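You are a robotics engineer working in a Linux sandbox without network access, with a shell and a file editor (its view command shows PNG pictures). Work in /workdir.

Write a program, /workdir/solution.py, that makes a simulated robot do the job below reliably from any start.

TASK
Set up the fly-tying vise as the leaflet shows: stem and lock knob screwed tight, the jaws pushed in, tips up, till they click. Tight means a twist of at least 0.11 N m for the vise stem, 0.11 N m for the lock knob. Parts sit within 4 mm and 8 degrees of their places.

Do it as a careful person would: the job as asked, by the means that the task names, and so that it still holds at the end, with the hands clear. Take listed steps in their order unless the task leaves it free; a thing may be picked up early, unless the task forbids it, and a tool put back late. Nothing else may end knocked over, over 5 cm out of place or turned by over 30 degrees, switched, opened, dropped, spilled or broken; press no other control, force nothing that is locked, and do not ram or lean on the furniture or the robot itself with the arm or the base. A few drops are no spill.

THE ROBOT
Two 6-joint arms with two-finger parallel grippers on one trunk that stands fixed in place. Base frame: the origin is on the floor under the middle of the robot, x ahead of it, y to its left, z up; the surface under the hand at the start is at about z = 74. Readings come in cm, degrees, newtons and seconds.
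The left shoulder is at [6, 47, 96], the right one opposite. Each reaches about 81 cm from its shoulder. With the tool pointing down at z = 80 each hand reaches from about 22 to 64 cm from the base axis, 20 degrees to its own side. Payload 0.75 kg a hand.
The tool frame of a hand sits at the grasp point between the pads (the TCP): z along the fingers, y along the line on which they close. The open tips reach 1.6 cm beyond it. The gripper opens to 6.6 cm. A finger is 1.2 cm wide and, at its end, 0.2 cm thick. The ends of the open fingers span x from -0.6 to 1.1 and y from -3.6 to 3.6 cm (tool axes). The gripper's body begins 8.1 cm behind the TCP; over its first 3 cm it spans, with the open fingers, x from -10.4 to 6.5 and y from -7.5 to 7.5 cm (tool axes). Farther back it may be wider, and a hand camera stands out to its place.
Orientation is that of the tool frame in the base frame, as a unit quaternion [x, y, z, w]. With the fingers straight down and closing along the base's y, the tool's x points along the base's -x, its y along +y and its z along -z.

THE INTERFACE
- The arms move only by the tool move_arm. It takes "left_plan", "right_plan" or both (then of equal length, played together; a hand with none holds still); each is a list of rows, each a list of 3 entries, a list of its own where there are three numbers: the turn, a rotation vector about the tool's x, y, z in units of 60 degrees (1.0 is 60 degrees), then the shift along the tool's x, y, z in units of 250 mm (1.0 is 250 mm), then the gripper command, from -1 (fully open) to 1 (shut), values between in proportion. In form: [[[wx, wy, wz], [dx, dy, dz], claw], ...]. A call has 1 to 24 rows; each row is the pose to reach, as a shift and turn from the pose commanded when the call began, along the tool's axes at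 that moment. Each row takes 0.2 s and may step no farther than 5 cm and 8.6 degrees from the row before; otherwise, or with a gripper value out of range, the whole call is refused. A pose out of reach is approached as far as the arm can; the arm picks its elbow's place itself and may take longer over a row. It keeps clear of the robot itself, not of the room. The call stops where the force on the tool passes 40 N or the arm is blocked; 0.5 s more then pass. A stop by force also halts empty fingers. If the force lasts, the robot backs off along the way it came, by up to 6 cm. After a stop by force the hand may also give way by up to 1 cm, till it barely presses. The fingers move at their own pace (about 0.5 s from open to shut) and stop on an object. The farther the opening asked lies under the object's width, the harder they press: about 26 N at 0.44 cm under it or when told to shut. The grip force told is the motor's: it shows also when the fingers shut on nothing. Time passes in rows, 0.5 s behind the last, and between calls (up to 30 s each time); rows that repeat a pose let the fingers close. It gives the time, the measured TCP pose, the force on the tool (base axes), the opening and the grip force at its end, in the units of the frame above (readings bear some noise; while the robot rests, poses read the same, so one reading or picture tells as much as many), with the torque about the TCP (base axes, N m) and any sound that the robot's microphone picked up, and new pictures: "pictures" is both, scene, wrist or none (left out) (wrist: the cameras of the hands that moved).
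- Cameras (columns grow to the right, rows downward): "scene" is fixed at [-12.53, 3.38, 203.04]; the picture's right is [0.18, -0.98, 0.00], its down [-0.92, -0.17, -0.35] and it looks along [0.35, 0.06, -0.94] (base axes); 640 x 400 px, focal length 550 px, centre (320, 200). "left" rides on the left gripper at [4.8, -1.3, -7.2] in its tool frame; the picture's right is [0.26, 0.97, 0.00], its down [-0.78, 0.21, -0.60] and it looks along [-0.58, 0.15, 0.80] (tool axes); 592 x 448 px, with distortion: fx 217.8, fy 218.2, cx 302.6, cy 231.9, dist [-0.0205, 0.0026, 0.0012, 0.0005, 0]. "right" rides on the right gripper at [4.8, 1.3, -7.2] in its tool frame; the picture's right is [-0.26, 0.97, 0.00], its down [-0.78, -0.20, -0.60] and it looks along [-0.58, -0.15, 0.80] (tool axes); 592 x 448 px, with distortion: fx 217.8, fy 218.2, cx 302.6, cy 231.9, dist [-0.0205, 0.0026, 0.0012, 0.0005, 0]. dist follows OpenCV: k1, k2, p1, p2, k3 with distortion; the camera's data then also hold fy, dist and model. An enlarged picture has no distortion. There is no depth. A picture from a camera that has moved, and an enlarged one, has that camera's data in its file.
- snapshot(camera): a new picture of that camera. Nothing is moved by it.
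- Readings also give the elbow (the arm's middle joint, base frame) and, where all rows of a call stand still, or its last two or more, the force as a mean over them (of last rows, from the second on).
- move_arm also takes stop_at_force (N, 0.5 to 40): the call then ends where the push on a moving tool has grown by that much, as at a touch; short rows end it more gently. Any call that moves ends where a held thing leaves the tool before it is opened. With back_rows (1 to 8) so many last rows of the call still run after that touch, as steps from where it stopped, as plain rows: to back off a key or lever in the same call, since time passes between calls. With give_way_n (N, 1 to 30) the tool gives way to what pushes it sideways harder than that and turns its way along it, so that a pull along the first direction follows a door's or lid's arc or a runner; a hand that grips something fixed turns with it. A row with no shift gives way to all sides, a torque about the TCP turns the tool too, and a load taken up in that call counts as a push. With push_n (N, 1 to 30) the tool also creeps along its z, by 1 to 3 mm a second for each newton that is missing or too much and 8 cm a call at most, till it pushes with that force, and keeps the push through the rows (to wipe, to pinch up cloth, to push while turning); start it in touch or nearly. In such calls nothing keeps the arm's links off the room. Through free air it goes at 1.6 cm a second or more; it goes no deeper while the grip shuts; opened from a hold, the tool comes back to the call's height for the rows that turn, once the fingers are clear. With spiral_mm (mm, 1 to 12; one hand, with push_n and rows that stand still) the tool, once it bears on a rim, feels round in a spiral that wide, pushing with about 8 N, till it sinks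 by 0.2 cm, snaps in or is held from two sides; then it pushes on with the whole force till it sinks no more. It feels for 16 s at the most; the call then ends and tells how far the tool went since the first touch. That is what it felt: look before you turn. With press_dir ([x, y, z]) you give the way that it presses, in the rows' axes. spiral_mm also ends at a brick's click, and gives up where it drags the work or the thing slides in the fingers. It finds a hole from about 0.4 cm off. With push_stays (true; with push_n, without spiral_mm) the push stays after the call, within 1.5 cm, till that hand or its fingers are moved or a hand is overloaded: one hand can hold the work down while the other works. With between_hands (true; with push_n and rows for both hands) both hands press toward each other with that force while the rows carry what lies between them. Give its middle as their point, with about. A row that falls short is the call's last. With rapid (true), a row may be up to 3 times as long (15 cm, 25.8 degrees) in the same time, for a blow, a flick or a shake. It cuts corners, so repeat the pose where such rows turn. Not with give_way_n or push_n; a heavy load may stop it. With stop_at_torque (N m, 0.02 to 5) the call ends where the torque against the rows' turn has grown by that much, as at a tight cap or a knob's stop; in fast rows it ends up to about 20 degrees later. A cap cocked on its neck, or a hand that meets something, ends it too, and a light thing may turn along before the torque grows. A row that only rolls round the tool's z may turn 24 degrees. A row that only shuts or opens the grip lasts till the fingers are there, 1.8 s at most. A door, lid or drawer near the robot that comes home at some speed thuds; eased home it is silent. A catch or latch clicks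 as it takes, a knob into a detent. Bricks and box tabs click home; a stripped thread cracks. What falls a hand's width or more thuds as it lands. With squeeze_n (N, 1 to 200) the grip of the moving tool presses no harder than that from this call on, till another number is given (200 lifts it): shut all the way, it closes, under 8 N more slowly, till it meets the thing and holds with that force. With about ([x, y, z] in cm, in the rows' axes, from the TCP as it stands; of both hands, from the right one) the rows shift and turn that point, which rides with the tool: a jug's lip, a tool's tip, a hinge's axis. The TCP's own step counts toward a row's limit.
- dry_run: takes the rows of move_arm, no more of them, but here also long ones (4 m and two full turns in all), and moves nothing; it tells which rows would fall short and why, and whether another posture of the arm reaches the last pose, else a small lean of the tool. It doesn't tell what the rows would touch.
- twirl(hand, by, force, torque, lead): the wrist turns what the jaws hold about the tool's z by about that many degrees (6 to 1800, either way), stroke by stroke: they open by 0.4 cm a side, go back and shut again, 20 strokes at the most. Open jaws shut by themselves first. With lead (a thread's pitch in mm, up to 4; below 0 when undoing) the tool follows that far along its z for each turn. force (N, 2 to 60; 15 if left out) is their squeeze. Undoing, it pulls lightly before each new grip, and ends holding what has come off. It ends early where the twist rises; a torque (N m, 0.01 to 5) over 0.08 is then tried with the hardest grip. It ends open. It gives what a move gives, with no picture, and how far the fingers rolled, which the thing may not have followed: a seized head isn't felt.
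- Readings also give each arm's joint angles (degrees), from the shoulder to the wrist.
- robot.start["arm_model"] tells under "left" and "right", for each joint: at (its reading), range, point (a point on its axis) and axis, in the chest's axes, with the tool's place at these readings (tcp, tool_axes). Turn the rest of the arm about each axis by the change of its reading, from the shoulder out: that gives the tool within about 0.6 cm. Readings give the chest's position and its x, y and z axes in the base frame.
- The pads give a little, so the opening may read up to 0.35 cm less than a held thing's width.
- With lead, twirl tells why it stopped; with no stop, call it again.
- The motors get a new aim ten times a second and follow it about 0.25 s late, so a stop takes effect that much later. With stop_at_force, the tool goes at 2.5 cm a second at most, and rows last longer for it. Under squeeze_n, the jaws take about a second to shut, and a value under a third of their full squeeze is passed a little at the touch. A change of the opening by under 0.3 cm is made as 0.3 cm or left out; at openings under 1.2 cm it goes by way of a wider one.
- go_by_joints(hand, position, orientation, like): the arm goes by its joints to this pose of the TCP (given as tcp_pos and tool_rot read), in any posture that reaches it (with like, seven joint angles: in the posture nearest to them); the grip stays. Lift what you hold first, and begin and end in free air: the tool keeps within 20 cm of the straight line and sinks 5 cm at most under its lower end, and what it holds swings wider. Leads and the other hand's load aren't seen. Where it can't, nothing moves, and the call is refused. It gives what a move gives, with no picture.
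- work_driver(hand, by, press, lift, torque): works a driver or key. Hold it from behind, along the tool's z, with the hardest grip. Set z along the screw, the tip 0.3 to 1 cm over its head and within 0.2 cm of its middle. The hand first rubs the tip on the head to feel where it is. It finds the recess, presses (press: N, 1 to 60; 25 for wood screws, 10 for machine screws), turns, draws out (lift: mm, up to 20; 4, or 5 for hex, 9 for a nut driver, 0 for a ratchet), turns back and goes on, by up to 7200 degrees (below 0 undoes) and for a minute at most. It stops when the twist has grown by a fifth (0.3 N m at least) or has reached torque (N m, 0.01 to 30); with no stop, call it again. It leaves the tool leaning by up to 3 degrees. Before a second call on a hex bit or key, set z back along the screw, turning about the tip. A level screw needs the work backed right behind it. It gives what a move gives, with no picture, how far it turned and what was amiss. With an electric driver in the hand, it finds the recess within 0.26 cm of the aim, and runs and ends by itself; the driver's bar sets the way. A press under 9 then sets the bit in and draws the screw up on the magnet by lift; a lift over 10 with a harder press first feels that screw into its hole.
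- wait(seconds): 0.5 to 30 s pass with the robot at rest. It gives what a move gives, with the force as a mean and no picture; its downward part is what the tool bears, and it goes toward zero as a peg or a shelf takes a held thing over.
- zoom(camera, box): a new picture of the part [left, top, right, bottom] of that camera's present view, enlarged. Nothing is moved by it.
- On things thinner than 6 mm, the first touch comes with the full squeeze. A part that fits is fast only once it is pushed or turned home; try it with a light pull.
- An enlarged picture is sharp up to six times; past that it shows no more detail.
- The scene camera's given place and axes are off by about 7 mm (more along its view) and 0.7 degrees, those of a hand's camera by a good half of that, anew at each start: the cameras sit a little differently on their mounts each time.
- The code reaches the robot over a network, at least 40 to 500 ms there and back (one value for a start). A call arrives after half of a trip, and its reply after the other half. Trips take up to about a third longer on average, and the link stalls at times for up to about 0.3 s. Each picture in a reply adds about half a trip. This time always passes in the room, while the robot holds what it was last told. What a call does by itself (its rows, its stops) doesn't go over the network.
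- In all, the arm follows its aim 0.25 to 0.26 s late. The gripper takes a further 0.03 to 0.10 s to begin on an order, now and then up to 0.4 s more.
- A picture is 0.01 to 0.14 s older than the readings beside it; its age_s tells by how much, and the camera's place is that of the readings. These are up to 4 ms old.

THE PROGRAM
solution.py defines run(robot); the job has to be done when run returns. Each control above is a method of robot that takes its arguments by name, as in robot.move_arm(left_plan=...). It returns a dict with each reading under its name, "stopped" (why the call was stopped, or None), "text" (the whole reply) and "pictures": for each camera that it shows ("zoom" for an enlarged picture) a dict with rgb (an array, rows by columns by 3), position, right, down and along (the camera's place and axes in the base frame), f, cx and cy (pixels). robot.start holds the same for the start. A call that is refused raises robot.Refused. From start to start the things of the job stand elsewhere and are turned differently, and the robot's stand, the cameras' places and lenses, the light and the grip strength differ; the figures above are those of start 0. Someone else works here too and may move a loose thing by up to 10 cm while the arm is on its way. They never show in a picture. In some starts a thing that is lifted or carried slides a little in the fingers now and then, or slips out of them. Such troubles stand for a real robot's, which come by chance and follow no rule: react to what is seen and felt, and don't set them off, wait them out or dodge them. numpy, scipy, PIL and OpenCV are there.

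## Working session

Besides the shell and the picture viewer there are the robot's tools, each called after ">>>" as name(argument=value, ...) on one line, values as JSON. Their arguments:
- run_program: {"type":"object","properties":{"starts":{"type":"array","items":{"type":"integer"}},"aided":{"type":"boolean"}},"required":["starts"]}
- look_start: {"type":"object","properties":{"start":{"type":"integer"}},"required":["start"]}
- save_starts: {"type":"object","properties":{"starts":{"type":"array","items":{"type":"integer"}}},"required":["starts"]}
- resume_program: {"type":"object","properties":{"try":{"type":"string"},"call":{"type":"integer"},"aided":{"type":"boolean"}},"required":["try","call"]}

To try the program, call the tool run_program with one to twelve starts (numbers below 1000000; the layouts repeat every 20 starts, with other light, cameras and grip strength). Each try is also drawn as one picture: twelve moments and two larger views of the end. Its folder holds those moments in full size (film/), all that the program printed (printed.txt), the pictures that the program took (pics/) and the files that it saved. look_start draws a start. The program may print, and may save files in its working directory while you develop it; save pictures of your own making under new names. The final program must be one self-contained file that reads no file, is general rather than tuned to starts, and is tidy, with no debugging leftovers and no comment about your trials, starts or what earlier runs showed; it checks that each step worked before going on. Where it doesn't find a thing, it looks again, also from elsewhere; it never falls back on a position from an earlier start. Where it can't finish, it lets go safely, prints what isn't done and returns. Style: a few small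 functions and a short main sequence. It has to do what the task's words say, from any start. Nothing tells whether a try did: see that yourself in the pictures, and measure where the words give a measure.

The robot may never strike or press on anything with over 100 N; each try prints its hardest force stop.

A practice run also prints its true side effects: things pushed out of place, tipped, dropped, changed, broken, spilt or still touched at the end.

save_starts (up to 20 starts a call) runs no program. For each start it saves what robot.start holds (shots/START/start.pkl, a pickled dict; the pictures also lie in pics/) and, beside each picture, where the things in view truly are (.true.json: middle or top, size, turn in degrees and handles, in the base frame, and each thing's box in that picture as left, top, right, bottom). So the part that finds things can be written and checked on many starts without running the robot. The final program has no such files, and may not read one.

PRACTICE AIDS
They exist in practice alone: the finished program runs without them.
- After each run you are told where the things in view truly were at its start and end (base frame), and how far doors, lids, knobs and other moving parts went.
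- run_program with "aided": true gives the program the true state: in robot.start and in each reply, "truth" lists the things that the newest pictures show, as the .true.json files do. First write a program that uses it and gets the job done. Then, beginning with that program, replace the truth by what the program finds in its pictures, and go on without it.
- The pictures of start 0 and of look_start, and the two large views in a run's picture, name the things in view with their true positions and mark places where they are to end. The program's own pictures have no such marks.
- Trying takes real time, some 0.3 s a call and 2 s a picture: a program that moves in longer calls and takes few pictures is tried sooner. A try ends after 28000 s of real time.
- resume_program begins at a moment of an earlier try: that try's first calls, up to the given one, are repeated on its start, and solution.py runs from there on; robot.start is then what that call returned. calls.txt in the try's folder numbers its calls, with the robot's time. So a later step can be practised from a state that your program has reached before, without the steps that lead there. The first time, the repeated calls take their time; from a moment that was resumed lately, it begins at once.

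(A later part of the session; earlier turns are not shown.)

```bash
cd /workdir && cat src/arm.py src/plan.py src/job.py
```

```text
# ---------------------------------------------------------------- moving and looking

PLAY, SAG = np.array([0.3, 0.72, 0.48, 0.22, 0.15, 0.22]), np.array([0, 1.3, 0.9, 0, 0, 0])
SIDEWAYS = np.array([True, False, False, True, False, True])
PARKED, OPEN = np.array([10.0, -25, 110, 0, 85, 10]), 6.6


def read_pose(reply, side):
    return frame(reply[side + "_tcp_pos"], Rotation.from_quat(reply[side + "_tool_rot"]).as_matrix())


def camera_pose(data):
    return frame(data["position"], Rotation.from_matrix(np.c_[data["right"], data["down"], data["along"]]).as_matrix())


def pointing(azimuth, tilt):
    """The tool turned down and then tilted towards an azimuth, with its camera on the lower side."""
    return turn(Z, azimuth) @ turn(Y, 180 - tilt)


def densified(path, step):
    pieces = [np.linspace(a, b, int(np.abs(b - a).max() / step) + 2)[1:] for a, b in zip(path, path[1:])]
    return np.vstack([path[0], *pieces])


def strides(poses):
    """The distances and angles from each pose to the next."""
    turns = Rotation.from_matrix(poses[:, :3, :3])
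    return norm(np.diff(poses[:, :3, 3], axis=0), axis=1), np.degrees((turns[:-1].inv() * turns[1:]).magnitude())


class Arm:
    """One arm. Poses given to it are true ones: its errors, sag and friction are made up for."""

    def __init__(self, robot, world, side):
        self.robot, self.world, self.side, self.lens = robot, world, side, robot.start["pictures"][side]
        self.mount = inv(read_pose(robot.start, side)) @ camera_pose(self.lens)
        self.lag, self.claw, self.wood, self.other = np.zeros(6), -1.0, None, None
        world.add_hand(side, self.mount)
        self.read(robot.start)
        self.aim = self.command_for(self.joints, self.lag)

    @property
    def pose(self):
        return self.world.pose(self.side)

    def read(self, reply):
        joints = np.delete(reply[self.side + "_joint angles"], 2)
        self.joints = sharpened(self.side, joints, read_pose(reply, self.side))
        self.gap = reply[self.side + "_finger_gap"]
        self.world.hand_read(self.side, self.joints, self.gap)

    def command_for(self, joints, lag):
        return joints + lag - SAG * leverage(self.side, joints)

    def joints_for(self, poses):
        true = joint_angles(self.side, poses)
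        return true - self.world.joint_errors(self.side, true - self.world.joint_errors(self.side, true))

    def rows(self, commands):
        steps = inv(hand_pose(self.side, self.aim)) @ hand_pose(self.side, commands)
        turns = Rotation.from_matrix(steps[:, :3, :3]).as_rotvec(degrees=True)
        return [[(t / 60).tolist(), (s / 25).tolist(), self.claw] for t, s in zip(turns, steps[:, :3, 3])]

    def play(self, commands, **options):
        reply = self.robot.move_arm(**{self.side + "_plan": self.rows(commands)}, pictures="none", **options)
        self.aim = commands[-1]
        self.read(reply)
        return reply

    def rest(self):
        """Takes it that the hand hangs free, so that what it is off its command is friction and sag alone."""
        self.lag = np.clip((self.aim - self.command_for(self.joints, 0) + self.lag) / 2, -PLAY, PLAY)
        self.aim = self.command_for(self.joints, self.lag)

    def leads(self, path):
        """How far the command has to lead each joint along a path to overcome its friction."""
        lags = [self.lag]
        for move in np.diff(path, axis=0):
            lags.append(np.clip(lags[-1] + 8 * move, -PLAY, PLAY))
        self.lag = lags[-1]
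        return np.array(lags)

    def commands(self, path, speed):
        """Joint commands along a path, one a row."""
        path = densified(path, 0.2)
        commands = densified(np.vstack([self.aim, self.command_for(path, self.leads(path))]), 0.3)
        cm, degrees = strides(hand_pose(self.side, commands))
        effort = np.cumsum(np.maximum(cm / (speed / 5), degrees / min(7.5, speed)))
        return commands[1:][np.searchsorted(effort, np.linspace(0, effort[-1], int(effort[-1]) + 2)[1:])]

    def follow(self, path, speed=21, touching=False):
        commands = self.commands(path, speed)
        for part in np.array_split(commands, len(commands) // 24 + 1):
            reply = self.play(part)
            if reply["stopped"]:
                self.rest()
                raise Trouble(f"the {self.side} arm was stopped: {reply['stopped']}")
        if not touching:
            self.rest()
        return reply

    def straight(self, start, goal):
        """The postures along a straight line near the present pose."""
        twist = offset(start, goal)
        shares = np.linspace(0, 1, int(norm(twist * np.repeat([1, 20], 3))) + 2)
        return self.joints_for(np.array([nudge(start, s * twist - self.world.value[self.side]) for s in shares]))

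    def slide(self, goal, speed=8, start=None):
        """Moves straight to a pose. With a start, the hand is in touch and its command goes on from there."""
        path = self.straight(self.pose if start is None else start, goal)
        if np.abs(np.diff(path, axis=0)).max() > 40:
            raise Trouble("the wrist is at the end of its travel")
        return self.follow(path, speed, touching=start is not None)

    def creep(self, poses, shakes):
        """Goes through near poses, one a row, while a shake frees the joints that set the hand sideways of friction."""
        path = self.joints_for(np.array([nudge(pose, -self.world.value[self.side]) for pose in poses]))
        lags = self.leads(np.vstack([self.joints, path]))[1:]
        lags[:, SIDEWAYS] = np.outer(shakes * np.resize([1, -1], len(path)), PLAY[SIDEWAYS])
        self.lag = lags[-1]
        return self.play(self.command_for(path, lags))

    def settle(self, goal, within=0.15):
        """Brings the free hand to a near pose as exactly as it can."""
        for _ in range(4):
            miss = distance(self.pose, goal)
            if miss > 1.2:
                self.slide(goal)
            elif miss > within:
                self.creep([goal] * 7, np.r_[np.linspace(2.6, 0.7, 6), 0])
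                self.rest()

    def roll(self, degrees, stride=23, **options):
        """Turns the hand about its own axis by the last joint alone."""
        turns = np.linspace(0, degrees, int(abs(degrees) / stride) + 2)[1:]
        reply = self.play(self.aim + np.outer(turns, np.eye(6)[5] * HANDED[self.side]), **options)
        if reply["stopped"]:
            self.aim[5] = self.joints[5]
        return reply

    def press(self, direction, newtons, **options):
        """Lets the robot creep in a direction (base frame) until it pushes that hard."""
        ends = hand_pose(self.side, self.straight(self.pose, frame(direction) @ self.pose))
        way = unit((inv(ends[0]) @ ends[-1])[:3, 3]).tolist()
        reply = self.play(np.tile(self.aim, (options.pop("rows", 3), 1)), push_n=newtons, press_dir=way, **options)
        self.aim = self.command_for(self.joints, self.lag)
        return reply

    def set_gap(self, gap, **options):
        self.claw = float(np.clip(1 - 2 * gap / OPEN, -1, 1))
        return self.play(self.aim[None], **options)

    def clearance(self, path, most=3.0):
        """How near the hand, its load and the forearm come to anything along a path of postures."""
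        world, load = self.world, self.world.riders(self.side)
        points = np.vstack([hand_cloud(round(self.gap, 1))]
                           + [apply(inv(self.pose) @ world.pose(name), cloud(SHAPES[name])) for name in load])
        return self.room(hand_pose(self.side, path + world.joint_errors(self.side, path)), points, load, most)

    def room(self, poses, points, ignored=(), most=3.0):
        obstacles = self.world.obstacles([self.side, *ignored])
        return clearance(np.vstack([apply(pose, points) for pose in poses]), obstacles, most)

    def travel(self, pose_or_joints):
        """Goes through free air by the joints, lifting and drawing in the arm as far as is needed."""
        goal = pose_or_joints if pose_or_joints.ndim == 1 else self.joints_for(pose_or_joints)
        wanted, routes = min(2.5, self.clearance(np.array([self.joints, goal])) - 0.3), []
        for lift, fold in (0, 0), (6, 0), (12, 0), (14, 10), (22, 5), (30, 20), (42, 20), (55, 35):
            ups = np.clip([self.joints, goal] + np.array([0, -lift, fold, 0, 0, 0]), LOWEST - 3, HIGHEST + 3)
            path = np.array([self.joints, *ups, goal])
            routes.append((self.clearance(densified(path, 2.5)), path))
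            if routes[-1][0] >= wanted:
                break
        room, path = max(routes, key=lambda route: route[0])
        if room < min(wanted, 0):
            raise Trouble("there is no free way for the " + self.side + " arm")
        for _ in range(3):
            self.follow(path)
            path = np.array([self.joints, goal])
            if np.abs(path[0] - goal).max() < 1.5:
                break

    def face(self, target, distance, tilts=(0, 15, 30, 45), azimuths=range(-90, 91, 15), dislike=None):
        """Points the camera at a spot from a handy direction. Tells whether there was one."""
        ways = list(itertools.product(tilts, azimuths))
        poses = np.array([frame(target) @ pointing(a, t) @ shift(1, 0, 7 - distance) for t, a in ways])
        joints = self.joints_for(poses)
        cost = strain(joints) + np.abs(joints - self.joints).max(1) / 300 + [tilts.index(t) / 6 for t, _ in ways]
        cost += [dislike(pose @ self.mount[:, 3]) for pose in poses] if dislike else 0
        for k in np.argsort(cost)[:min(25, np.isfinite(cost).sum())]:
            if self.clearance(joints[k][None]) > 2.5:
                self.travel(joints[k])
                return True
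        return False

    def picture(self, points):
        """A picture enlarged to just take in the points."""
        lens, seen = self.lens, apply(inv(self.world.pose(self.side + " camera")), points)
        size = np.array(lens["rgb"].shape[1::-1])
        pixels = np.clip([lens["cx"], lens["cy"]] + lens["f"] * seen[:, :2] / np.maximum(seen[:, 2:], 1), 0, size)
        half = size / 2 * np.clip((np.ptp(pixels, axis=0) / size).max(), 0.18, 1)
        middle = np.clip((pixels.min(0) + pixels.max(0)) / 2, half, size - half)
        box = np.r_[middle - half, middle + half].round().astype(int).tolist()
        data = self.robot.zoom(camera=self.side, box=box)["pictures"]["zoom"]
        self.joints = sharpened(self.side, self.joints, camera_pose(data) @ inv(self.mount))
        self.world.hand_read(self.side, self.joints, self.gap)
        first = self.wood is None
        self.wood = wood_colour(data["rgb"]) if first else self.wood
        picture = Picture(self.side, data, self.wood)
        if first:
            self.world.fit(picture, self.side)
        return picture

    def wide_picture(self):
        return self.picture(apply(self.pose, block((-1.5, 6), (-5, 5), (0, 1.6))))

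    def look(self, *names, at=None, margin=1.5):
        """Takes a picture of a thing, or of a spot, and fits what shows. Tells whether the first thing fitted."""
        world = self.world
        spots = apply(world.pose(names[0]), CORNERS[names[0]]) if at is None else np.reshape(at, (-1, 3))
        picture = self.picture((spots[:, None] + margin * np.vstack([np.eye(3), -np.eye(3)])).reshape(-1, 3))
        fitted = [world.track(picture, name) for name in names]
        for other in RESTS if at is None else ():
            if other in world.parent and other not in (*names, "leaflet"):
                world.fit(picture, other, 0.3)
        return fitted[0]
# ---------------------------------------------------------------- choosing grasps

# For each part: the points at which it is gripped, its width there, and the sides from which the hand may come.
HANDLES = {"pedestal": ([2.3 * Z], 2.76, ANY_WAY), "stem": ([4.5 * Z, 6.5 * Z, 8.5 * Z], 1.2, ANY_WAY),
           "dish": ([Z], 2.2, ANY_WAY), "sleeve": ([5.5 * Z, 4 * Z], 1.8, ANY_WAY), "cradle": ([Z], 2.18, ANY_WAY),
           "head": ([1.1 * Z + 0.3 * X], 2.34, (0, 180)), "knob": ([Z], 2.38, ANY_WAY), "jaws": ([3.9 * X], 1.52, (0, 180))}
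TILTS = [sign * tilt for tilt in (0, 12, 24, 34, 42, 50, 58, 66, 75, 90, 105, 120, 135, 150, 165) for sign in (1, -1)][1:]
SPREAD = 1.6


def spun(pose, yaws=ANY_WAY):
    return products([pose], [turn(Z, yaw) for yaw in yaws])


@functools.cache
def grasps(name):
    """Tool poses in the part's frame, and what speaks against each."""
    points, _, sides = HANDLES[name]
    poses = products([frame(point) for point in points], spun(np.eye(4), sides), [pointing(0, t) for t in TILTS],
                     [shift(-0.2, 0, -depth) for depth in (0, 0.5, 0.9)])
    lever, blind = norm(poses[:, :3, 3], axis=1), poses[:, 2, 0] > 0.3
    return poses, np.resize([0, 0.05, 0.15], len(poses)) + 0.08 * lever + 0.35 * blind


def effort(arm, poses):
    """How awkward tool poses are for an arm; endless where it can't take them."""
    lowest = poses[..., 2, 3] + (poses[..., 2, :3] @ HAND_CORNERS.T).min(-1) - arm.world.pose("table")[2, 3]
    joints = joint_angles(arm.side, poses) - arm.world.value[arm.side + " errors"][:6]
    return strain(joints) + np.where((lowest > 0.25) & (poses[..., 2, 2] < 0.2), 0, np.inf)


def room_to_grip(arm, name, pose, grasp, entry=np.eye(4)):
    """How freely the hand gets to and from a part at this pose."""
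    open_hand, hand = hand_cloud(HANDLES[name][1] + SPREAD), pose @ grasp
    room = clearance(apply(grasp, open_hand), [(np.eye(4), SHAPES[name])], 0.6) + 0.1
    for poses in [hand], [hand @ shift(z=-3), hand @ shift(z=-7), pose @ entry @ grasp]:
        if room > 0.25:
            room = arm.room(poses, open_hand, [name, arm.other.side], room)
    return room


def choose(arm, name, start, goals, entry, options=None, goal_costs=0):
    """The best way for an arm to take a part at start and bring it to one of the goals: cost, grasp and goal."""
    options, costs = options or grasps(name)
    if start is not None:
        costs = costs + effort(arm, start @ options) + 0.3 * effort(arm, start @ options @ shift(z=-7))
    options, costs = options[costs < np.inf], costs[costs < np.inf]
    ends = [effort(arm, (goals @ way)[:, None] @ options) for way in (np.eye(4), entry)]
    totals = costs + np.maximum(*ends) + np.reshape(goal_costs, (-1, 1))
    rooms, best = {}, (np.inf, None, None)

    def room(pose, grasp, way):
        key = (np.round(pose @ grasp, 1) + 0).tobytes()
        if key not in rooms:
            rooms[key] = room_to_grip(arm, name, pose, grasp, way)
        return rooms[key]

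    for g, k in zip(*np.unravel_index(np.argsort(totals, axis=None)[:6000], totals.shape)):
        if totals[g, k] >= best[0] or len(rooms) > 500:
            break
        least = 0.7 if start is None else room(start, options[k], np.eye(4))
        least = min(least, room(goals[g], options[k], entry)) if least > 0.25 else least
        if least > 0.25 and totals[g, k] + 0.7 - least < best[0]:
            best = totals[g, k] + 0.7 - least, options[k], goals[g]
    return best
# ---------------------------------------------------------------- handling parts

OUTLOOKS = {"left": [(38, 15), (53, 15), (55, 38), (39, 42)], "right": [(38, -18), (52, -15), (51, 4), (37, 0)]}


def survey(arms, names):
    """Photographs the table from above with both hands, from new places each time, until these things are found."""
    world = arms[0].world
    for change in (0, 0), (-5, 6), (5, -6):
        pictures = []
        for arm in arms:
            arm.other.travel(PARKED)
            for spot in np.add(OUTLOOKS[arm.side], change):
                if arm.face(np.r_[spot, TABLE_HEIGHT], 36):
                    pictures.append(arm.wide_picture())
                    world.keep(pictures[-1], f"view {len(pictures)}")
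        names = [name for name in names if not discover(world, pictures, name)]
        if not names:
            return
    raise Trouble("not found: " + ", ".join(names))


def upright_as(pose, goal):
    """The goal for a round part, turned about its axis so that the part need not turn."""
    return frame(goal[:3, 3]) @ aligning(pose[:3, 2], goal[:3, 2]) @ frame(np.zeros(3), pose[:3, :3])


def approach(arm, name, grasp):
    """Brings the open hand round a part, looking on the way."""
    world = arm.world
    arm.set_gap(HANDLES[name][1] + SPREAD)
    arm.travel(world.pose(name) @ grasp @ shift(z=-7))
    for back in 3, 0:
        if not arm.look(name):
            raise Trouble("the " + name + " is not where it was")
        arm.slide(world.pose(name) @ grasp @ shift(z=-back))
    arm.settle(world.pose(name) @ grasp, 0.25)


def grip(arm, name):
    """Shuts the hand on a part, which then lies squarely between the fingers."""
    world, (points, width, sides) = arm.world, HANDLES[name]
    arm.set_gap(0)
    arm.rest()
    if not width - 0.55 < arm.gap < width + 0.3:
        raise Trouble("the grip on the " + name + " missed")
    pose = inv(arm.pose) @ world.pose(name)
    handle = min(apply(pose, points), key=norm)
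    across = pose[:3, :3] @ (pose[1, :3] * ([1, 1, 0] if len(sides) > 2 else Y))
    pose = frame(handle * [1, 0, 1]) @ aligning(across, Y) @ frame(-handle) @ pose
    spread = np.r_[0.15, 0.07, 0.15, np.radians([1.2, 3, 1.2])]
    world.put(name, arm.pose @ pose, spread, arm.side, apply(arm.pose, handle))


def pick(arm, name, grasp):
    approach(arm, name, grasp)
    grip(arm, name)
    arm.slide(shift(z=3) @ arm.pose)
    arm.look(name)


def hand_for(arm, name, goal):
    """The tool pose that brings a held part to a goal."""
    return goal @ inv(arm.world.value[name])


def let_go(arm, name, parent, spread):
    world = arm.world
    world.attach(name, parent)
    arm.set_gap(HANDLES[name][1] + SPREAD)
    arm.rest()
    world.loosen(name, spread)


def watch(arm, spot):
    """Has the free hand look at a spot from the side, across the other camera's line of sight."""
    world = arm.world
    sight = unit(spot - world.pose(arm.other.side + " camera")[:3, 3])
    ring = spot + circle(1.6, 0, sides=6)

    def dislike(eye):
        blockers = [(frame(-eye[:3]) @ pose, solids) for pose, solids in world.obstacles([arm.side, "stem", "table"])]
        return 1.5 * (unit(spot - eye[:3]) @ sight) ** 2 + hidden(ring - eye[:3], blockers).mean()

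    return arm.face(spot, 24, (70, 60, 80, 50, 40), heading(spot - shoulder(arm.side)) + np.arange(-60, 61, 15), dislike)


def inspect(arm, name, *hosts):
    """Both cameras look closely at where a held part meets the vise. Tells whether either saw the part."""
    world = arm.world
    for looker in arm, arm.other:
        world.loosen(looker.side, doubt(0.08, 0.1))
    world.loosen(name, doubt(0.04, 0.3))
    world.loosen("pedestal", doubt(0.08, 0, 0, 0.5))
    return any([looker.look(name, *hosts, at=world.pose(name)[:3, 3], margin=4) for looker in (arm.other, arm)])


def mate(arm, name, mouth, way, depth, *hosts):
    """Pecks with a held part at its place on the vise (mouth, in the pedestal's frame) until it is in that deep."""
    world, trim = arm.world, np.zeros(3)

    def goal(sunk):
        pose = world.pose("pedestal") @ mouth @ frame(way * sunk + trim)
        return hand_for(arm, name, upright_as(world.pose(name), pose) if name in ROUND else pose)

    def place():
        return (inv(world.pose("pedestal") @ mouth) @ world.pose(name))[:3, 3]

    for _ in range(8):
        arm.slide(goal(-0.9), 5)
        if not inspect(arm, name, *hosts):
            raise Trouble("the " + name + " is not in the hand")
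        arm.settle(goal(-0.9), 0.6)
        arm.creep([goal(sunk) for sunk in np.r_[-0.9, np.linspace(-0.9, 1.2, 11), 1.2, 1.2, 1.2]],
                  np.r_[np.linspace(2.6, 0.7, 6), 0, np.full(7, 1.2), 0])
        inspect(arm, name, *hosts)
        log('peck', name, place(), 'trim', trim, LAST[arm.side + '_contact_force'])
        if place() @ way > depth and norm(np.cross(place(), way)) < 0.25:
            return
        trim -= 0.6 * np.clip(place() - way * (place() @ way), -0.5, 0.5)
    raise Trouble("the " + name + " does not go in")
```

```bash
cd /workdir && cat src/pic.py src/est.py src/world.py src/find.py
```

```text
# ---------------------------------------------------------------- pictures

PAINTS = ["steel", "wood", "brass", "blue", "green", "black", "white", "brown"]


def colours(rgb):
    """Brightness, redness and yellowness of each pixel, on a log scale."""
    red, green, blue = np.moveaxis(np.log(cv2.GaussianBlur(rgb, (0, 0), 0.9).astype(np.float32) + 8), 2, 0)
    return np.dstack([(red + green + blue) / 3, red - green, green - blue])


def wood_colour(rgb):
    """The table top's colour in a wide view: it is the large bright and yellowish part."""
    pixels = colours(rgb).reshape(-1, 3)
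    ranked = pixels[np.argsort(pixels @ [1, 0, 3])]
    rough = np.median(ranked[int(0.8 * len(ranked)):], axis=0)
    return np.median(pixels[(np.abs(pixels - rough) < [0.35, 0.035, 0.05]).all(1)], axis=0)


def paint_map(rgb, wood):
    bright, red, yellow = np.moveaxis(colours(rgb) - wood, 2, 0)
    tests = [yellow > 0.22, (yellow < -0.5) & (red < -0.3), (red < -0.29) & (yellow > red + 0.05),
             bright < np.where(yellow < -0.3, -0.6, -0.9), (yellow < -0.14) & (red < -0.07),
             (cv2.GaussianBlur(red - yellow / 2, (0, 0), 2) > 0.04) & (bright < -0.08)]
    return np.select(tests, range(2, 8), 1)


def sample(image, pixels):
    pixels = pixels.astype(np.float32)
    layers = [cv2.remap(np.ascontiguousarray(image[..., k:k + 3]), pixels, None, cv2.INTER_LINEAR,
                        borderMode=cv2.BORDER_REPLICATE) for k in range(0, image.shape[2], 3)]
    return np.concatenate(layers, axis=-1)


class Picture:
    """An undistorted picture of a hand's camera, with its paints and edges made ready for matching."""

    def __init__(self, side, data, wood):
        self.side, self.rgb, self.paints = side, data["rgb"], paint_map(data["rgb"], wood)
        self.f, self.centre = data["f"], np.array([data["cx"], data["cy"]]) - 0.5
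        self.size, self.eye, self.hands = np.array(self.rgb.shape[1::-1]), side + " camera", {}
        tone = cv2.GaussianBlur(np.log(self.rgb.astype(np.float32) + 30), (0, 0), 0.9)
        self.slopes = np.dstack([cv2.Scharr(tone, -1, dx, 1 - dx, scale=1 / 32) for dx in (1, 0)])
        self.distances = self.edge_distances()

    def edge_distances(self):
        """For each of twelve directions, the distance of every pixel from an edge that faces that way."""
        gx, gy = np.split(self.slopes, 2, axis=2)
        xx, yy, xy = (gx * gx).mean(2), (gy * gy).mean(2), (gx * gy).mean(2)
        facing, strength = np.arctan2(2 * xy, xx - yy) / 2, np.sqrt(np.hypot(xx - yy, 2 * xy)) * 4000
        ridges = cv2.Canny(*[(strength * f(facing)).astype(np.int16) for f in (np.cos, np.sin)], 50, 90, L2gradient=True)
        apart = [np.abs(wrap(np.degrees(facing) - 15 * k, 180)) for k in range(12)]
        return np.array([cv2.distanceTransform(np.uint8((ridges == 0) | (a > 19)), cv2.DIST_L2, 3) for a in apart])

    def pixels(self, seen):
        return self.centre + self.f * seen[..., :2] / np.maximum(seen[..., 2:], 0.1)

    def ray(self, pixel):
        return np.r_[(pixel - self.centre) / self.f, 1]

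    def inside(self, pixels, margin=3):
        return ((pixels > margin) & (pixels < self.size - 1 - margin)).all(-1)

    def cells(self, pixels):
        return tuple(np.clip(pixels[..., k] + 0.5, 0, self.size[k] - 1).astype(int) for k in (1, 0))

    def misfit(self, pixels, normals, paints, slack):
        """How badly outline points fit: by the distance to an edge and by the paint on either side of them."""
        way = np.round(np.degrees(np.arctan2(normals[:, 1], normals[:, 0])) / 15).astype(int) % 12
        cost = np.minimum(self.distances[(way, *self.cells(pixels))] / (slack + 1.3), 1)
        inner, outer = [self.paints[self.cells(pixels + (k * (slack + 1) * normals.T).T)] == paints for k in (-1, 1)]
        cost += (0.35 - 0.7 * inner + 0.35 * outer) * (paints > 0)
        return np.where(self.inside(pixels, 0), cost, 0.7)

    def crossings(self, pixels, normals, reach):
        """Offsets and weights of the edges that a short line across each outline point meets."""
        steps, tangents = np.arange(-reach - 1, reach + 2), normals[:, ::-1] * [-1, 1]
        lines = pixels[:, None] + steps[:, None] * normals[:, None]
        slopes = sum(sample(self.slopes, lines + k * tangents[:, None]) for k in (-1.5, 0, 1.5)) / 3
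        across, along = [norm(slopes[..., :3] * d[:, :1, None] + slopes[..., 3:] * d[:, 1:, None], axis=2)
                         for d in (normals, tangents)]
        before, here, after = across[:, :-2], across[:, 1:-1], across[:, 2:]
        clear = np.maximum(here - 2 * along[:, 1:-1], 0) * (here > before) * (here >= after)
        places = steps[1:-1] + np.clip((after - before) / (2 * (2 * here - before - after) + 1e-9), -1, 1)
        return places, clear ** 2 / (clear ** 2 + 0.025 ** 2) * (0.4 + 0.6 * here / (here.max(1, keepdims=True) + 1e-9))


# ---------------------------------------------------------------- fitting outlines to pictures

def hidden(points, blockers):
    covered = np.zeros(len(points), bool)
    for pose, solids in blockers:
        back = inv(pose)
        local = apply(back, points)
        for solid in solids:
            covered |= solid.hides(back[:3, 3], local)
    return covered


class Outline:
    """Points on the visible edges of a thing (camera frame), with their outward normals and the paint inside."""

    def __init__(self, picture, seen_as, solids, blockers, count):
        solids = [solid for solid in solids if solid.paint]
        edges, sharp = np.concatenate([s.edges for s in solids]), np.concatenate([s.sharp for s in solids])
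        owner = np.repeat(np.arange(len(solids)), [len(s.edges) for s in solids])
        facing = (edges[:, 2:] * (inv(seen_as)[:3, 3] - edges[:, :1])).sum(2) > 0
        ends, rim = apply(seen_as, edges[:, :2]), facing[:, 0] != facing[:, 1]
        runs = np.diff(picture.pixels(ends), axis=1)[:, 0]
        lengths = norm(runs, axis=1) * (rim | facing[:, 0] & sharp) * (ends[..., 2] > 1).all(1) + 1e-9
        marks = np.arange(1, lengths.sum(), np.clip(lengths.sum() / count, 2.5, 8))
        edge = np.searchsorted(np.cumsum(lengths), marks)
        back = (np.cumsum(lengths)[edge] - marks) / lengths[edge]
        self.points = ends[edge, 1] + back[:, None] * (ends[edge, 0] - ends[edge, 1])
        self.picture, self.origin, self.pixels = picture, seen_as[:3, 3], picture.pixels(self.points)
        normals = runs[edge, ::-1] * [-1, 1] / lengths[edge, None]
        middles = picture.pixels(apply(seen_as, [s.centre for s in solids]))[owner[edge]]
        self.normals = normals * np.sign(((self.pixels - middles) * normals).sum(1) + 1e-9)[:, None]
        self.paints = np.array([PAINTS.index(s.paint) for s in solids])[owner[edge]] * rim[edge]
        self.groups, self.scales = 2 * owner[edge] + rim[edge], picture.f / self.points[:, 2]
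        self.keep(~hidden(self.points, [(seen_as, solids)]))
        whole = len(self.points)
        self.keep(picture.inside(self.pixels))
        self.keep(~hidden(self.points, blockers))
        self.shown = len(self.points) / max(whole, 1)

    def keep(self, which):
        for name in "points", "pixels", "normals", "paints", "groups", "scales":
            setattr(self, name, getattr(self, name)[which])
        return self

    def thinned(self, count):
        return copy.copy(self).keep(slice(None, None, len(self.points) // count + 1))

    def slopes(self):
        """How the pixels move with a twist of the thing in the camera frame."""
        by_shift = np.zeros((len(self.points), 2, 3))
        by_shift[:, :, :2], by_shift[:, :, 2] = np.eye(2), -self.points[:, :2] / self.points[:, 2:]
        by_shift *= self.scales[:, None, None]
        return np.concatenate([by_shift, np.cross((self.points - self.origin)[:, None], by_shift)], axis=2)

    def misfit(self, pixels, slack):
        return self.picture.misfit(pixels, self.normals, self.paints, np.hypot(slack, 0.03 * self.scales)).mean(-1)


def search(outline, slope, rng):
    """The step, in standard deviations, that lays an outline best on the picture."""
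    slopes = outline.slopes() @ slope
    across = np.einsum("ni,nij->nj", outline.normals, slopes)
    swing, ways = [a[:6] for a in np.linalg.svd(across / np.sqrt(len(across)), full_matrices=False)[1:]]
    best, slack = np.zeros((1, 6)), max(swing[0], 1.6)
    for count in (3000, 1500, 1000, 800, 800, 800):
        spread = np.minimum(slack / (swing + 1e-9), 1) * (1.3 if len(best) == 1 else 0.8)
        tries = np.vstack([best, best[rng.integers(len(best), size=count)] + rng.normal(size=(count, 6)) * spread])
        slack = max(slack * 0.45, 1.2)
        cost = outline.misfit(outline.pixels + np.moveaxis(slopes @ ways.T @ tries.T, 2, 0), slack)
        best = tries[np.argsort(cost + 0.005 * (tries ** 2).sum(1))[:count // 40]]
        if slack == 1.2 and count < 1500:
            break
    return best[0] @ ways


def refine(outline, slope, so_far, reach):
    """Fits an outline to the edges near it. Gives a further step and the covariance then left."""
    noise, size = np.hypot(0.45, 0.015 * outline.scales), len(so_far)
    ways = np.c_[outline.normals, np.full(len(noise), 1.5)] * 0.7 * noise[:, None]
    flaws = [ways * (outline.groups == group)[:, None] for group in set(outline.groups)]
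    rows = np.hstack([np.einsum("ni,nij->nj", outline.normals, outline.slopes()) @ slope, *flaws])
    places, weights = outline.picture.crossings(outline.pixels, outline.normals, reach)
    worth, step = min(1, 50 / len(rows)), np.zeros(rows.shape[1])
    so_far = np.r_[so_far, step[size:]]
    for blur in np.linspace(reach / 3, 0, 6).tolist() + [0, 0]:
        match = weights * np.exp(-0.5 * ((places - (rows @ step)[:, None]) / (1.3 * noise[:, None] + blur)) ** 2)
        trust = match.sum(1) / (match.sum(1) + 0.15)
        weighted = rows.T * (worth * trust / noise ** 2)
        information = weighted @ rows + np.eye(len(step))
        step = np.linalg.solve(information, weighted @ ((match * places).sum(1) / (match.sum(1) + 1e-12)) - so_far)
    return step[:size], inv(information)[:size, :size]
# ---------------------------------------------------------------- what the robot believes

def doubt(cm, degrees, cm_z=None, degrees_z=None):
    """Standard deviations for a twist."""
    return np.r_[cm, cm, cm if cm_z is None else cm_z,
                 np.radians([degrees, degrees, degrees if degrees_z is None else degrees_z])]


# How a thing may move unnoticed, by what it is in touch with.
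STRAYS = {"table": doubt(0.35, 0, 0, 4), "pedestal": doubt(0.03, 0.4, 0.4, 6), "hand": np.array([0.2, 0.05, 0.2, 0.02, 0.1, 0.02])}


class Belief:
    """A Kalman filter over named poses and parameter vectors."""

    def __init__(self):
        self.value, self.span, self.cov = {}, {}, np.zeros((0, 0))

    def reset(self, name, value, spread):
        """Gives an entry a new value with these standard deviations, unrelated to all other entries."""
        if name not in self.span:
            self.span[name] = slice(len(self.cov), len(self.cov) + len(spread))
            self.cov = np.pad(self.cov, (0, len(spread)))
        self.value[name] = value
        self.cov[self.span[name]] = self.cov[:, self.span[name]] = 0
        self.loosen(name, spread)

    def loosen(self, name, spread, pivot=None):
        """Adds doubt to an entry; a pose may have turned about a pivot in its parent's frame."""
        root = np.diag(spread)
        if pivot is not None:
            root[:3, 3:] = np.cross(root[3:, 3:], self.value[name][:3, 3] - pivot).T
        self.cov[self.span[name], self.span[name]] += root @ root.T

    def moved(self, step):
        return {name: nudge(v, step[self.span[name]]) if v.ndim == 2 else v + step[self.span[name]]
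                for name, v in self.value.items()}

    def slope(self, pose_of, names):
        """How the twist of a pose worked out from the named entries changes with all entries."""
        now, slope = pose_of(self.value), np.zeros((6, len(self.cov)))
        for name in names:
            v, span = self.value[name], self.span[name]
            for k, step in enumerate(np.eye(span.stop - span.start) * 1e-4):
                changed = {**self.value, name: nudge(v, step) if v.ndim == 2 else v + step}
                slope[:, span.start + k] = offset(now, pose_of(changed)) / 1e-4
        return slope

    def root(self):
        powers, ways = np.linalg.eigh(self.cov)
        return ways * np.sqrt(np.maximum(powers, 0))

    def fork(self):
        twin = copy.copy(self)
        twin.__dict__ = {key: copy.copy(item) for key, item in self.__dict__.items()}
        return twin


class World(Belief):
    """The poses of all things and the errors of both arms, kept up to date from pictures."""

    def __init__(self):
        super().__init__()
        self.parent, self.joints, self.shapes = {"table": None}, {}, dict(SHAPES)
        self.reset("table", shift(z=TABLE_HEIGHT), doubt(0, 0, 0.2))

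    def add_hand(self, side, mount):
        self.reset(side, np.zeros(6), np.zeros(6))
        self.reset(side + " errors", np.zeros(12), [1.5, 2.0, 2.0, 3.5, 2.5, 3.0, 0, 0.5, 0.7, 2.0, 2.0, 0])
        self.reset(side + " camera", mount, doubt(0.3, 0.45))
        self.parent[side + " camera"] = side

    def hand_read(self, side, joints, gap):
        """Takes a new reading; what the error model misses is allowed to change with the distance moved."""
        keep = np.exp(-np.abs(joints - self.joints.get(side, np.inf)).max() / 25)
        self.value[side] = self.value[side] * keep
        self.cov[self.span[side]] *= keep
        self.cov[:, self.span[side]] *= keep
        self.loosen(side, doubt(0.13, 0.3) * np.sqrt(1 - keep ** 2))
        self.joints[side], self.shapes[side] = joints, fingers(round(gap, 2)) + HAND_BODY[:3]

    def joint_errors(self, side, joints, value=None):
        errors = (value or self.value)[side + " errors"]
        return errors[:6] + errors[6:] * leverage(side, joints)

    def pose(self, name, value=None):
        value = value or self.value
        if name in self.joints:
            joints = self.joints[name]
            return nudge(hand_pose(name, joints + self.joint_errors(name, joints, value)), value[name])
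        return self.pose(self.parent[name], value) @ value[name] if self.parent[name] else value[name]

    def chain(self, name):
        """The entries that a pose depends on."""
        if name in self.joints:
            return {name, name + " errors"}
        return {name} | (self.chain(self.parent[name]) if self.parent[name] else set())

    def put(self, name, pose, spread, parent="table", pivot=None):
        """Says where a thing is (base frame), how well that is known, and what it moves with from now on."""
        back = inv(self.pose(parent))
        self.reset(name, back @ pose, np.zeros(6))
        self.loosen(name, spread, None if pivot is None else apply(back, pivot))
        self.parent[name] = parent

    def attach(self, name, parent, source=None):
        """Lets a thing, or a new copy of the source's pose, move with another from now on."""
        if source:
            self.reset(name, np.eye(4), np.zeros(6))
        shared = np.eye(len(self.cov))
        self.value[name], shared[self.span[name]] = self.relative(source or name, parent)
        self.parent[name], self.cov = parent, shared @ self.cov @ shared.T

    def things(self):
        return [name for name in self.shapes if name in self.parent or name in self.joints]

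    def riders(self, name):
        """The things that move with this one."""
        return [other for other in self.things() if other != name and name in self.chain(other)]

    def obstacles(self, ignored):
        return [(self.pose(name), self.shapes[name]) for name in self.things() if name not in ignored]

    def height_at(self, spot):
        """The height of what a thing would rest on at this spot."""
        tops = [top for name, top in (("stem board", BOARD), ("jaws board", BOARD), ("pedestal", PLATE))
                if name in self.parent
                and SHAPES[name][0].gap(apply(inv(self.pose(name)), spot) * [1, 1, 0] + 0.4 * Z) < 0]
        return self.pose("table")[2, 3] + max(tops, default=0)

    def scene(self, picture, value=None):
        """All things as that camera sees them."""
        eye = inv(self.pose(picture.eye, value))
        return {name: (eye @ self.pose(name, value), self.shapes[name]) for name in self.things()} | picture.hands

    def keep(self, picture, name):
        """Lets a picture be used after the hands have moved on."""
        picture.hands = {side: seen for side, seen in self.scene(picture).items() if side in self.joints}
        self.attach(name, "table", picture.eye)
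        picture.eye = name

    def outline(self, picture, name, value=None):
        scene = self.scene(picture, value)
        return Outline(picture, *scene[name], scene.values(), 250)

    def relative(self, name, parent):
        """The pose of one thing in another's frame, and how it changes with all entries."""
        def pose_of(value):
            return inv(self.pose(parent, value)) @ self.pose(name, value)
        return pose_of(self.value), self.slope(pose_of, self.chain(name) | self.chain(parent))

    def tie(self, picture, name):
        """A thing put where a picture shows it shares that camera's errors along the table."""
        slopes = (self.outline(picture, name).slopes() @ self.relative(name, picture.eye)[1]).reshape(-1, len(self.cov))
        own, shared = self.span[name].start + np.array([0, 1, 5]), np.eye(len(self.cov))
        shared[own] = 2 * shared[own] - np.linalg.lstsq(slopes[:, own], slopes, rcond=None)[0]
        self.cov = shared @ self.cov @ shared.T

    def fit(self, picture, name, worst=0.45):
        """Fits a thing to a picture just taken, and learns from it if it fits. Gives the misfit, None if out of view."""
        outline, root = self.outline(picture, name), self.root()
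        if len(outline.points) < 15:
            return None
        slope = self.relative(name, picture.eye)[1] @ root
        steps = search(outline.thinned(120), slope, np.random.default_rng(0))
        for reach in (7, 4, 3):
            outline = self.outline(picture, name, self.moved(root @ steps))
            if len(outline.points) < 15:
                return None
            step, left = refine(outline, slope, steps, reach)
            steps = steps + step
        misfit = outline.misfit(outline.pixels + outline.slopes() @ slope @ step, 1.5) + 0.004 * steps @ steps
        if misfit < worst:
            self.value, self.cov = self.moved(root @ steps), root @ left @ root.T
        return misfit



    def track(self, picture, name):
        """Like fit, but also tries whether the thing has slipped or been pushed. Tells whether it fitted."""
        parent, trials = self.parent[name], []
        for stray in 0, 1, 3:
            trial = self.fork()
            trial.loosen(name, stray * STRAYS.get(parent, STRAYS["hand"]), np.zeros(3) if parent in HANDED else None)
            misfit = trial.fit(picture, name)
            if misfit is not None and misfit < 0.45:
                trials.append((misfit + 0.05 * np.sqrt(stray), trial))
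                if misfit < 0.12 + 0.2 * stray:
                    break
        if trials:
            self.__dict__ = min(trials, key=lambda trial: trial[0])[1].__dict__
        return bool(trials)
# ---------------------------------------------------------------- finding things

UPRIGHT, UPSIDE_DOWN, LYING = np.eye(4), turn(X, 180), turn(Y, 90)
ON_SIDE = [turn(X, 90), turn(X, -90)]
ANY_WAY = range(0, 360, 15)
# For each thing: the ways it may rest, how far it may lean there, and which ways it may point.
RESTS = {"pedestal": ([UPRIGHT], 0, ANY_WAY), "stem board": ([UPRIGHT], 0, ANY_WAY),
         "jaws board": ([UPRIGHT], 0, range(0, 180, 15)), "leaflet": ([UPRIGHT], 0, range(-48, 49, 8)),
         "head": ([UPRIGHT, UPSIDE_DOWN, ON_SIDE[1]], 2, ANY_WAY), "jaws": ([shift(z=1), UPRIGHT, *ON_SIDE], 2, ANY_WAY),
         "dish": ([UPRIGHT, UPSIDE_DOWN], 3, ANY_WAY), "cradle": ([turn(Y, 3), *ON_SIDE], 4, ANY_WAY),
         "sleeve": ([UPRIGHT, LYING], 6, ANY_WAY), "knob": ([UPRIGHT, UPSIDE_DOWN, LYING], 14, ANY_WAY),
         "stem": ([shift(z=0.2), turn(Y, 92)], 1.5, ANY_WAY)}
ROUND = ("sleeve", "knob", "stem")


def blobs(world, picture, name):
    """Patches of a thing's paint that known things don't explain: how badly sized each is, and its ray."""
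    solid, eye = SHAPES[name][name == "stem"], world.pose(picture.eye)
    mask = np.uint8(picture.paints == PAINTS.index(solid.paint.replace("steel", "white")))
    for pose, pieces in world.scene(picture).values():
        for piece in pieces:
            seen = apply(pose, piece.points)
            if piece.paint not in {None, "brown", "green"} - {solid.paint} and seen[:, 2].min() > 1:
                rim = cv2.convexHull(picture.pixels(seen).astype(np.int32))
                cv2.polylines(cv2.fillConvexPoly(mask, rim, 0), [rim], True, 0, 5)
    _, _, sizes, middles = cv2.connectedComponentsWithStats(cv2.morphologyEx(mask, cv2.MORPH_OPEN, np.ones((3, 3))))
    for box, middle in zip(sizes[1:], middles[1:]):
        ray = picture.ray(middle)
        depth = (world.pose("table")[2, 3] + solid.centre[2] - eye[2, 3]) / (eye[2, :3] @ ray)
        share = box[4] * (depth / picture.f) ** 2 * norm(ray) ** -1 / (solid.hull.area / 4)
        spot, cut = apply(eye, depth * ray), not picture.inside(np.array([box[:2], box[:2] + box[2:4]]), 0).all()
        if depth > 0 and 18 < spot[0] < 90 and -45 < spot[1] < 65 and 0.12 < share < 4:
            yield abs(np.log(share)) + 0.5 * cut + depth / 60, picture, spot


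def guesses(world, name, picture, spot):
    """Rough poses for a thing seen at a spot, each with its misfit."""
    eye, solids, (rests, _, yaws) = world.pose(picture.eye), SHAPES[name], RESTS[name]
    key, ray = solids[name == "stem"], spot - eye[:3, 3]
    reach = np.linspace(-0.5, 0.5, 11) * key.radius
    shifts = np.array(list(itertools.product(reach, reach, [0])))
    blockers = [(pose, pieces[:4]) for pose, pieces in [world.scene(picture)[picture.side]]]
    for rest in rests:
        rest = shift(z=world.height_at(spot) - (CORNERS[name] @ rest[2, :3]).min()) @ rest
        middle = apply(rest, key.centre)
        at = eye[:3, 3] + ray * (middle[2] - eye[2, 3]) / ray[2]
        for yaw in [0] if name in ROUND and abs(rest[2, 2]) > 0.9 else yaws:
            pose = frame(at) @ turn(Z, yaw) @ frame(-middle) @ rest
            outline = Outline(picture, inv(eye) @ pose, solids, blockers, 70).thinned(70)
            if outline.shown > 0.25:
                cm = 0.05 * key.radius + 0.1 * norm(apply(eye, outline.points) - at, axis=1)
                moved = picture.pixels(outline.points + (shifts @ eye[:3, :3])[:, None])
                misfits = outline.misfit(moved, cm * picture.f / outline.points[:, 2])
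                yield misfits.min(), picture, frame(shifts[misfits.argmin()]) @ pose, at


def evidence(world, pictures, name):
    """Fits a thing to each of the pictures that shows it. Gives how much they speak for it."""
    total = 0
    for picture in pictures:
        shown = world.outline(picture, name).shown
        misfit = world.fit(picture, name) if shown > 0.25 else None
        total += 0 if misfit is None else shown * max(0.45 - misfit, -0.25)
        if total < 0 and picture is pictures[0]:
            break
    return total


def discover(world, pictures, name):
    """Looks for a thing all over some pictures. Tells whether it was found."""
    world.parent.pop(name, None)
    spots = []
    for _, picture, spot in sorted((b for p in pictures for b in blobs(world, p, name)), key=lambda b: b[0]):
        if sum(norm(spot - other) < 2 + SHAPES[name][0].radius for _, other in spots) < 2 + (name == "leaflet"):
            spots.append((picture, spot))
    rough = sorted((guess for spot in spots[:7] for guess in guesses(world, name, *spot)), key=lambda guess: guess[0])
    lean, trials = RESTS[name][1], []
    for _, picture, pose, pivot in rough[:14]:
        tried = any(support > 0.3 and distance(pose, trial.pose(name)) < 2.5 for support, trial in trials)
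        if len(trials) < 6 and not tried:
            trial = world.fork()
            spread = doubt(0.25 + 0.1 * SHAPES[name][0].radius, lean, 0.3 * (lean > 0), 7)
            trial.put(name, pose, spread, pivot=pivot)
            trial.tie(picture, name)
            trials.append((evidence(trial, sorted(pictures, key=lambda p: p is not picture), name), trial))
    support, best = max(trials, key=lambda trial: trial[0], default=(0, None))
    if support > 0.12:
        world.__dict__ = best.__dict__
    return support > 0.12
```

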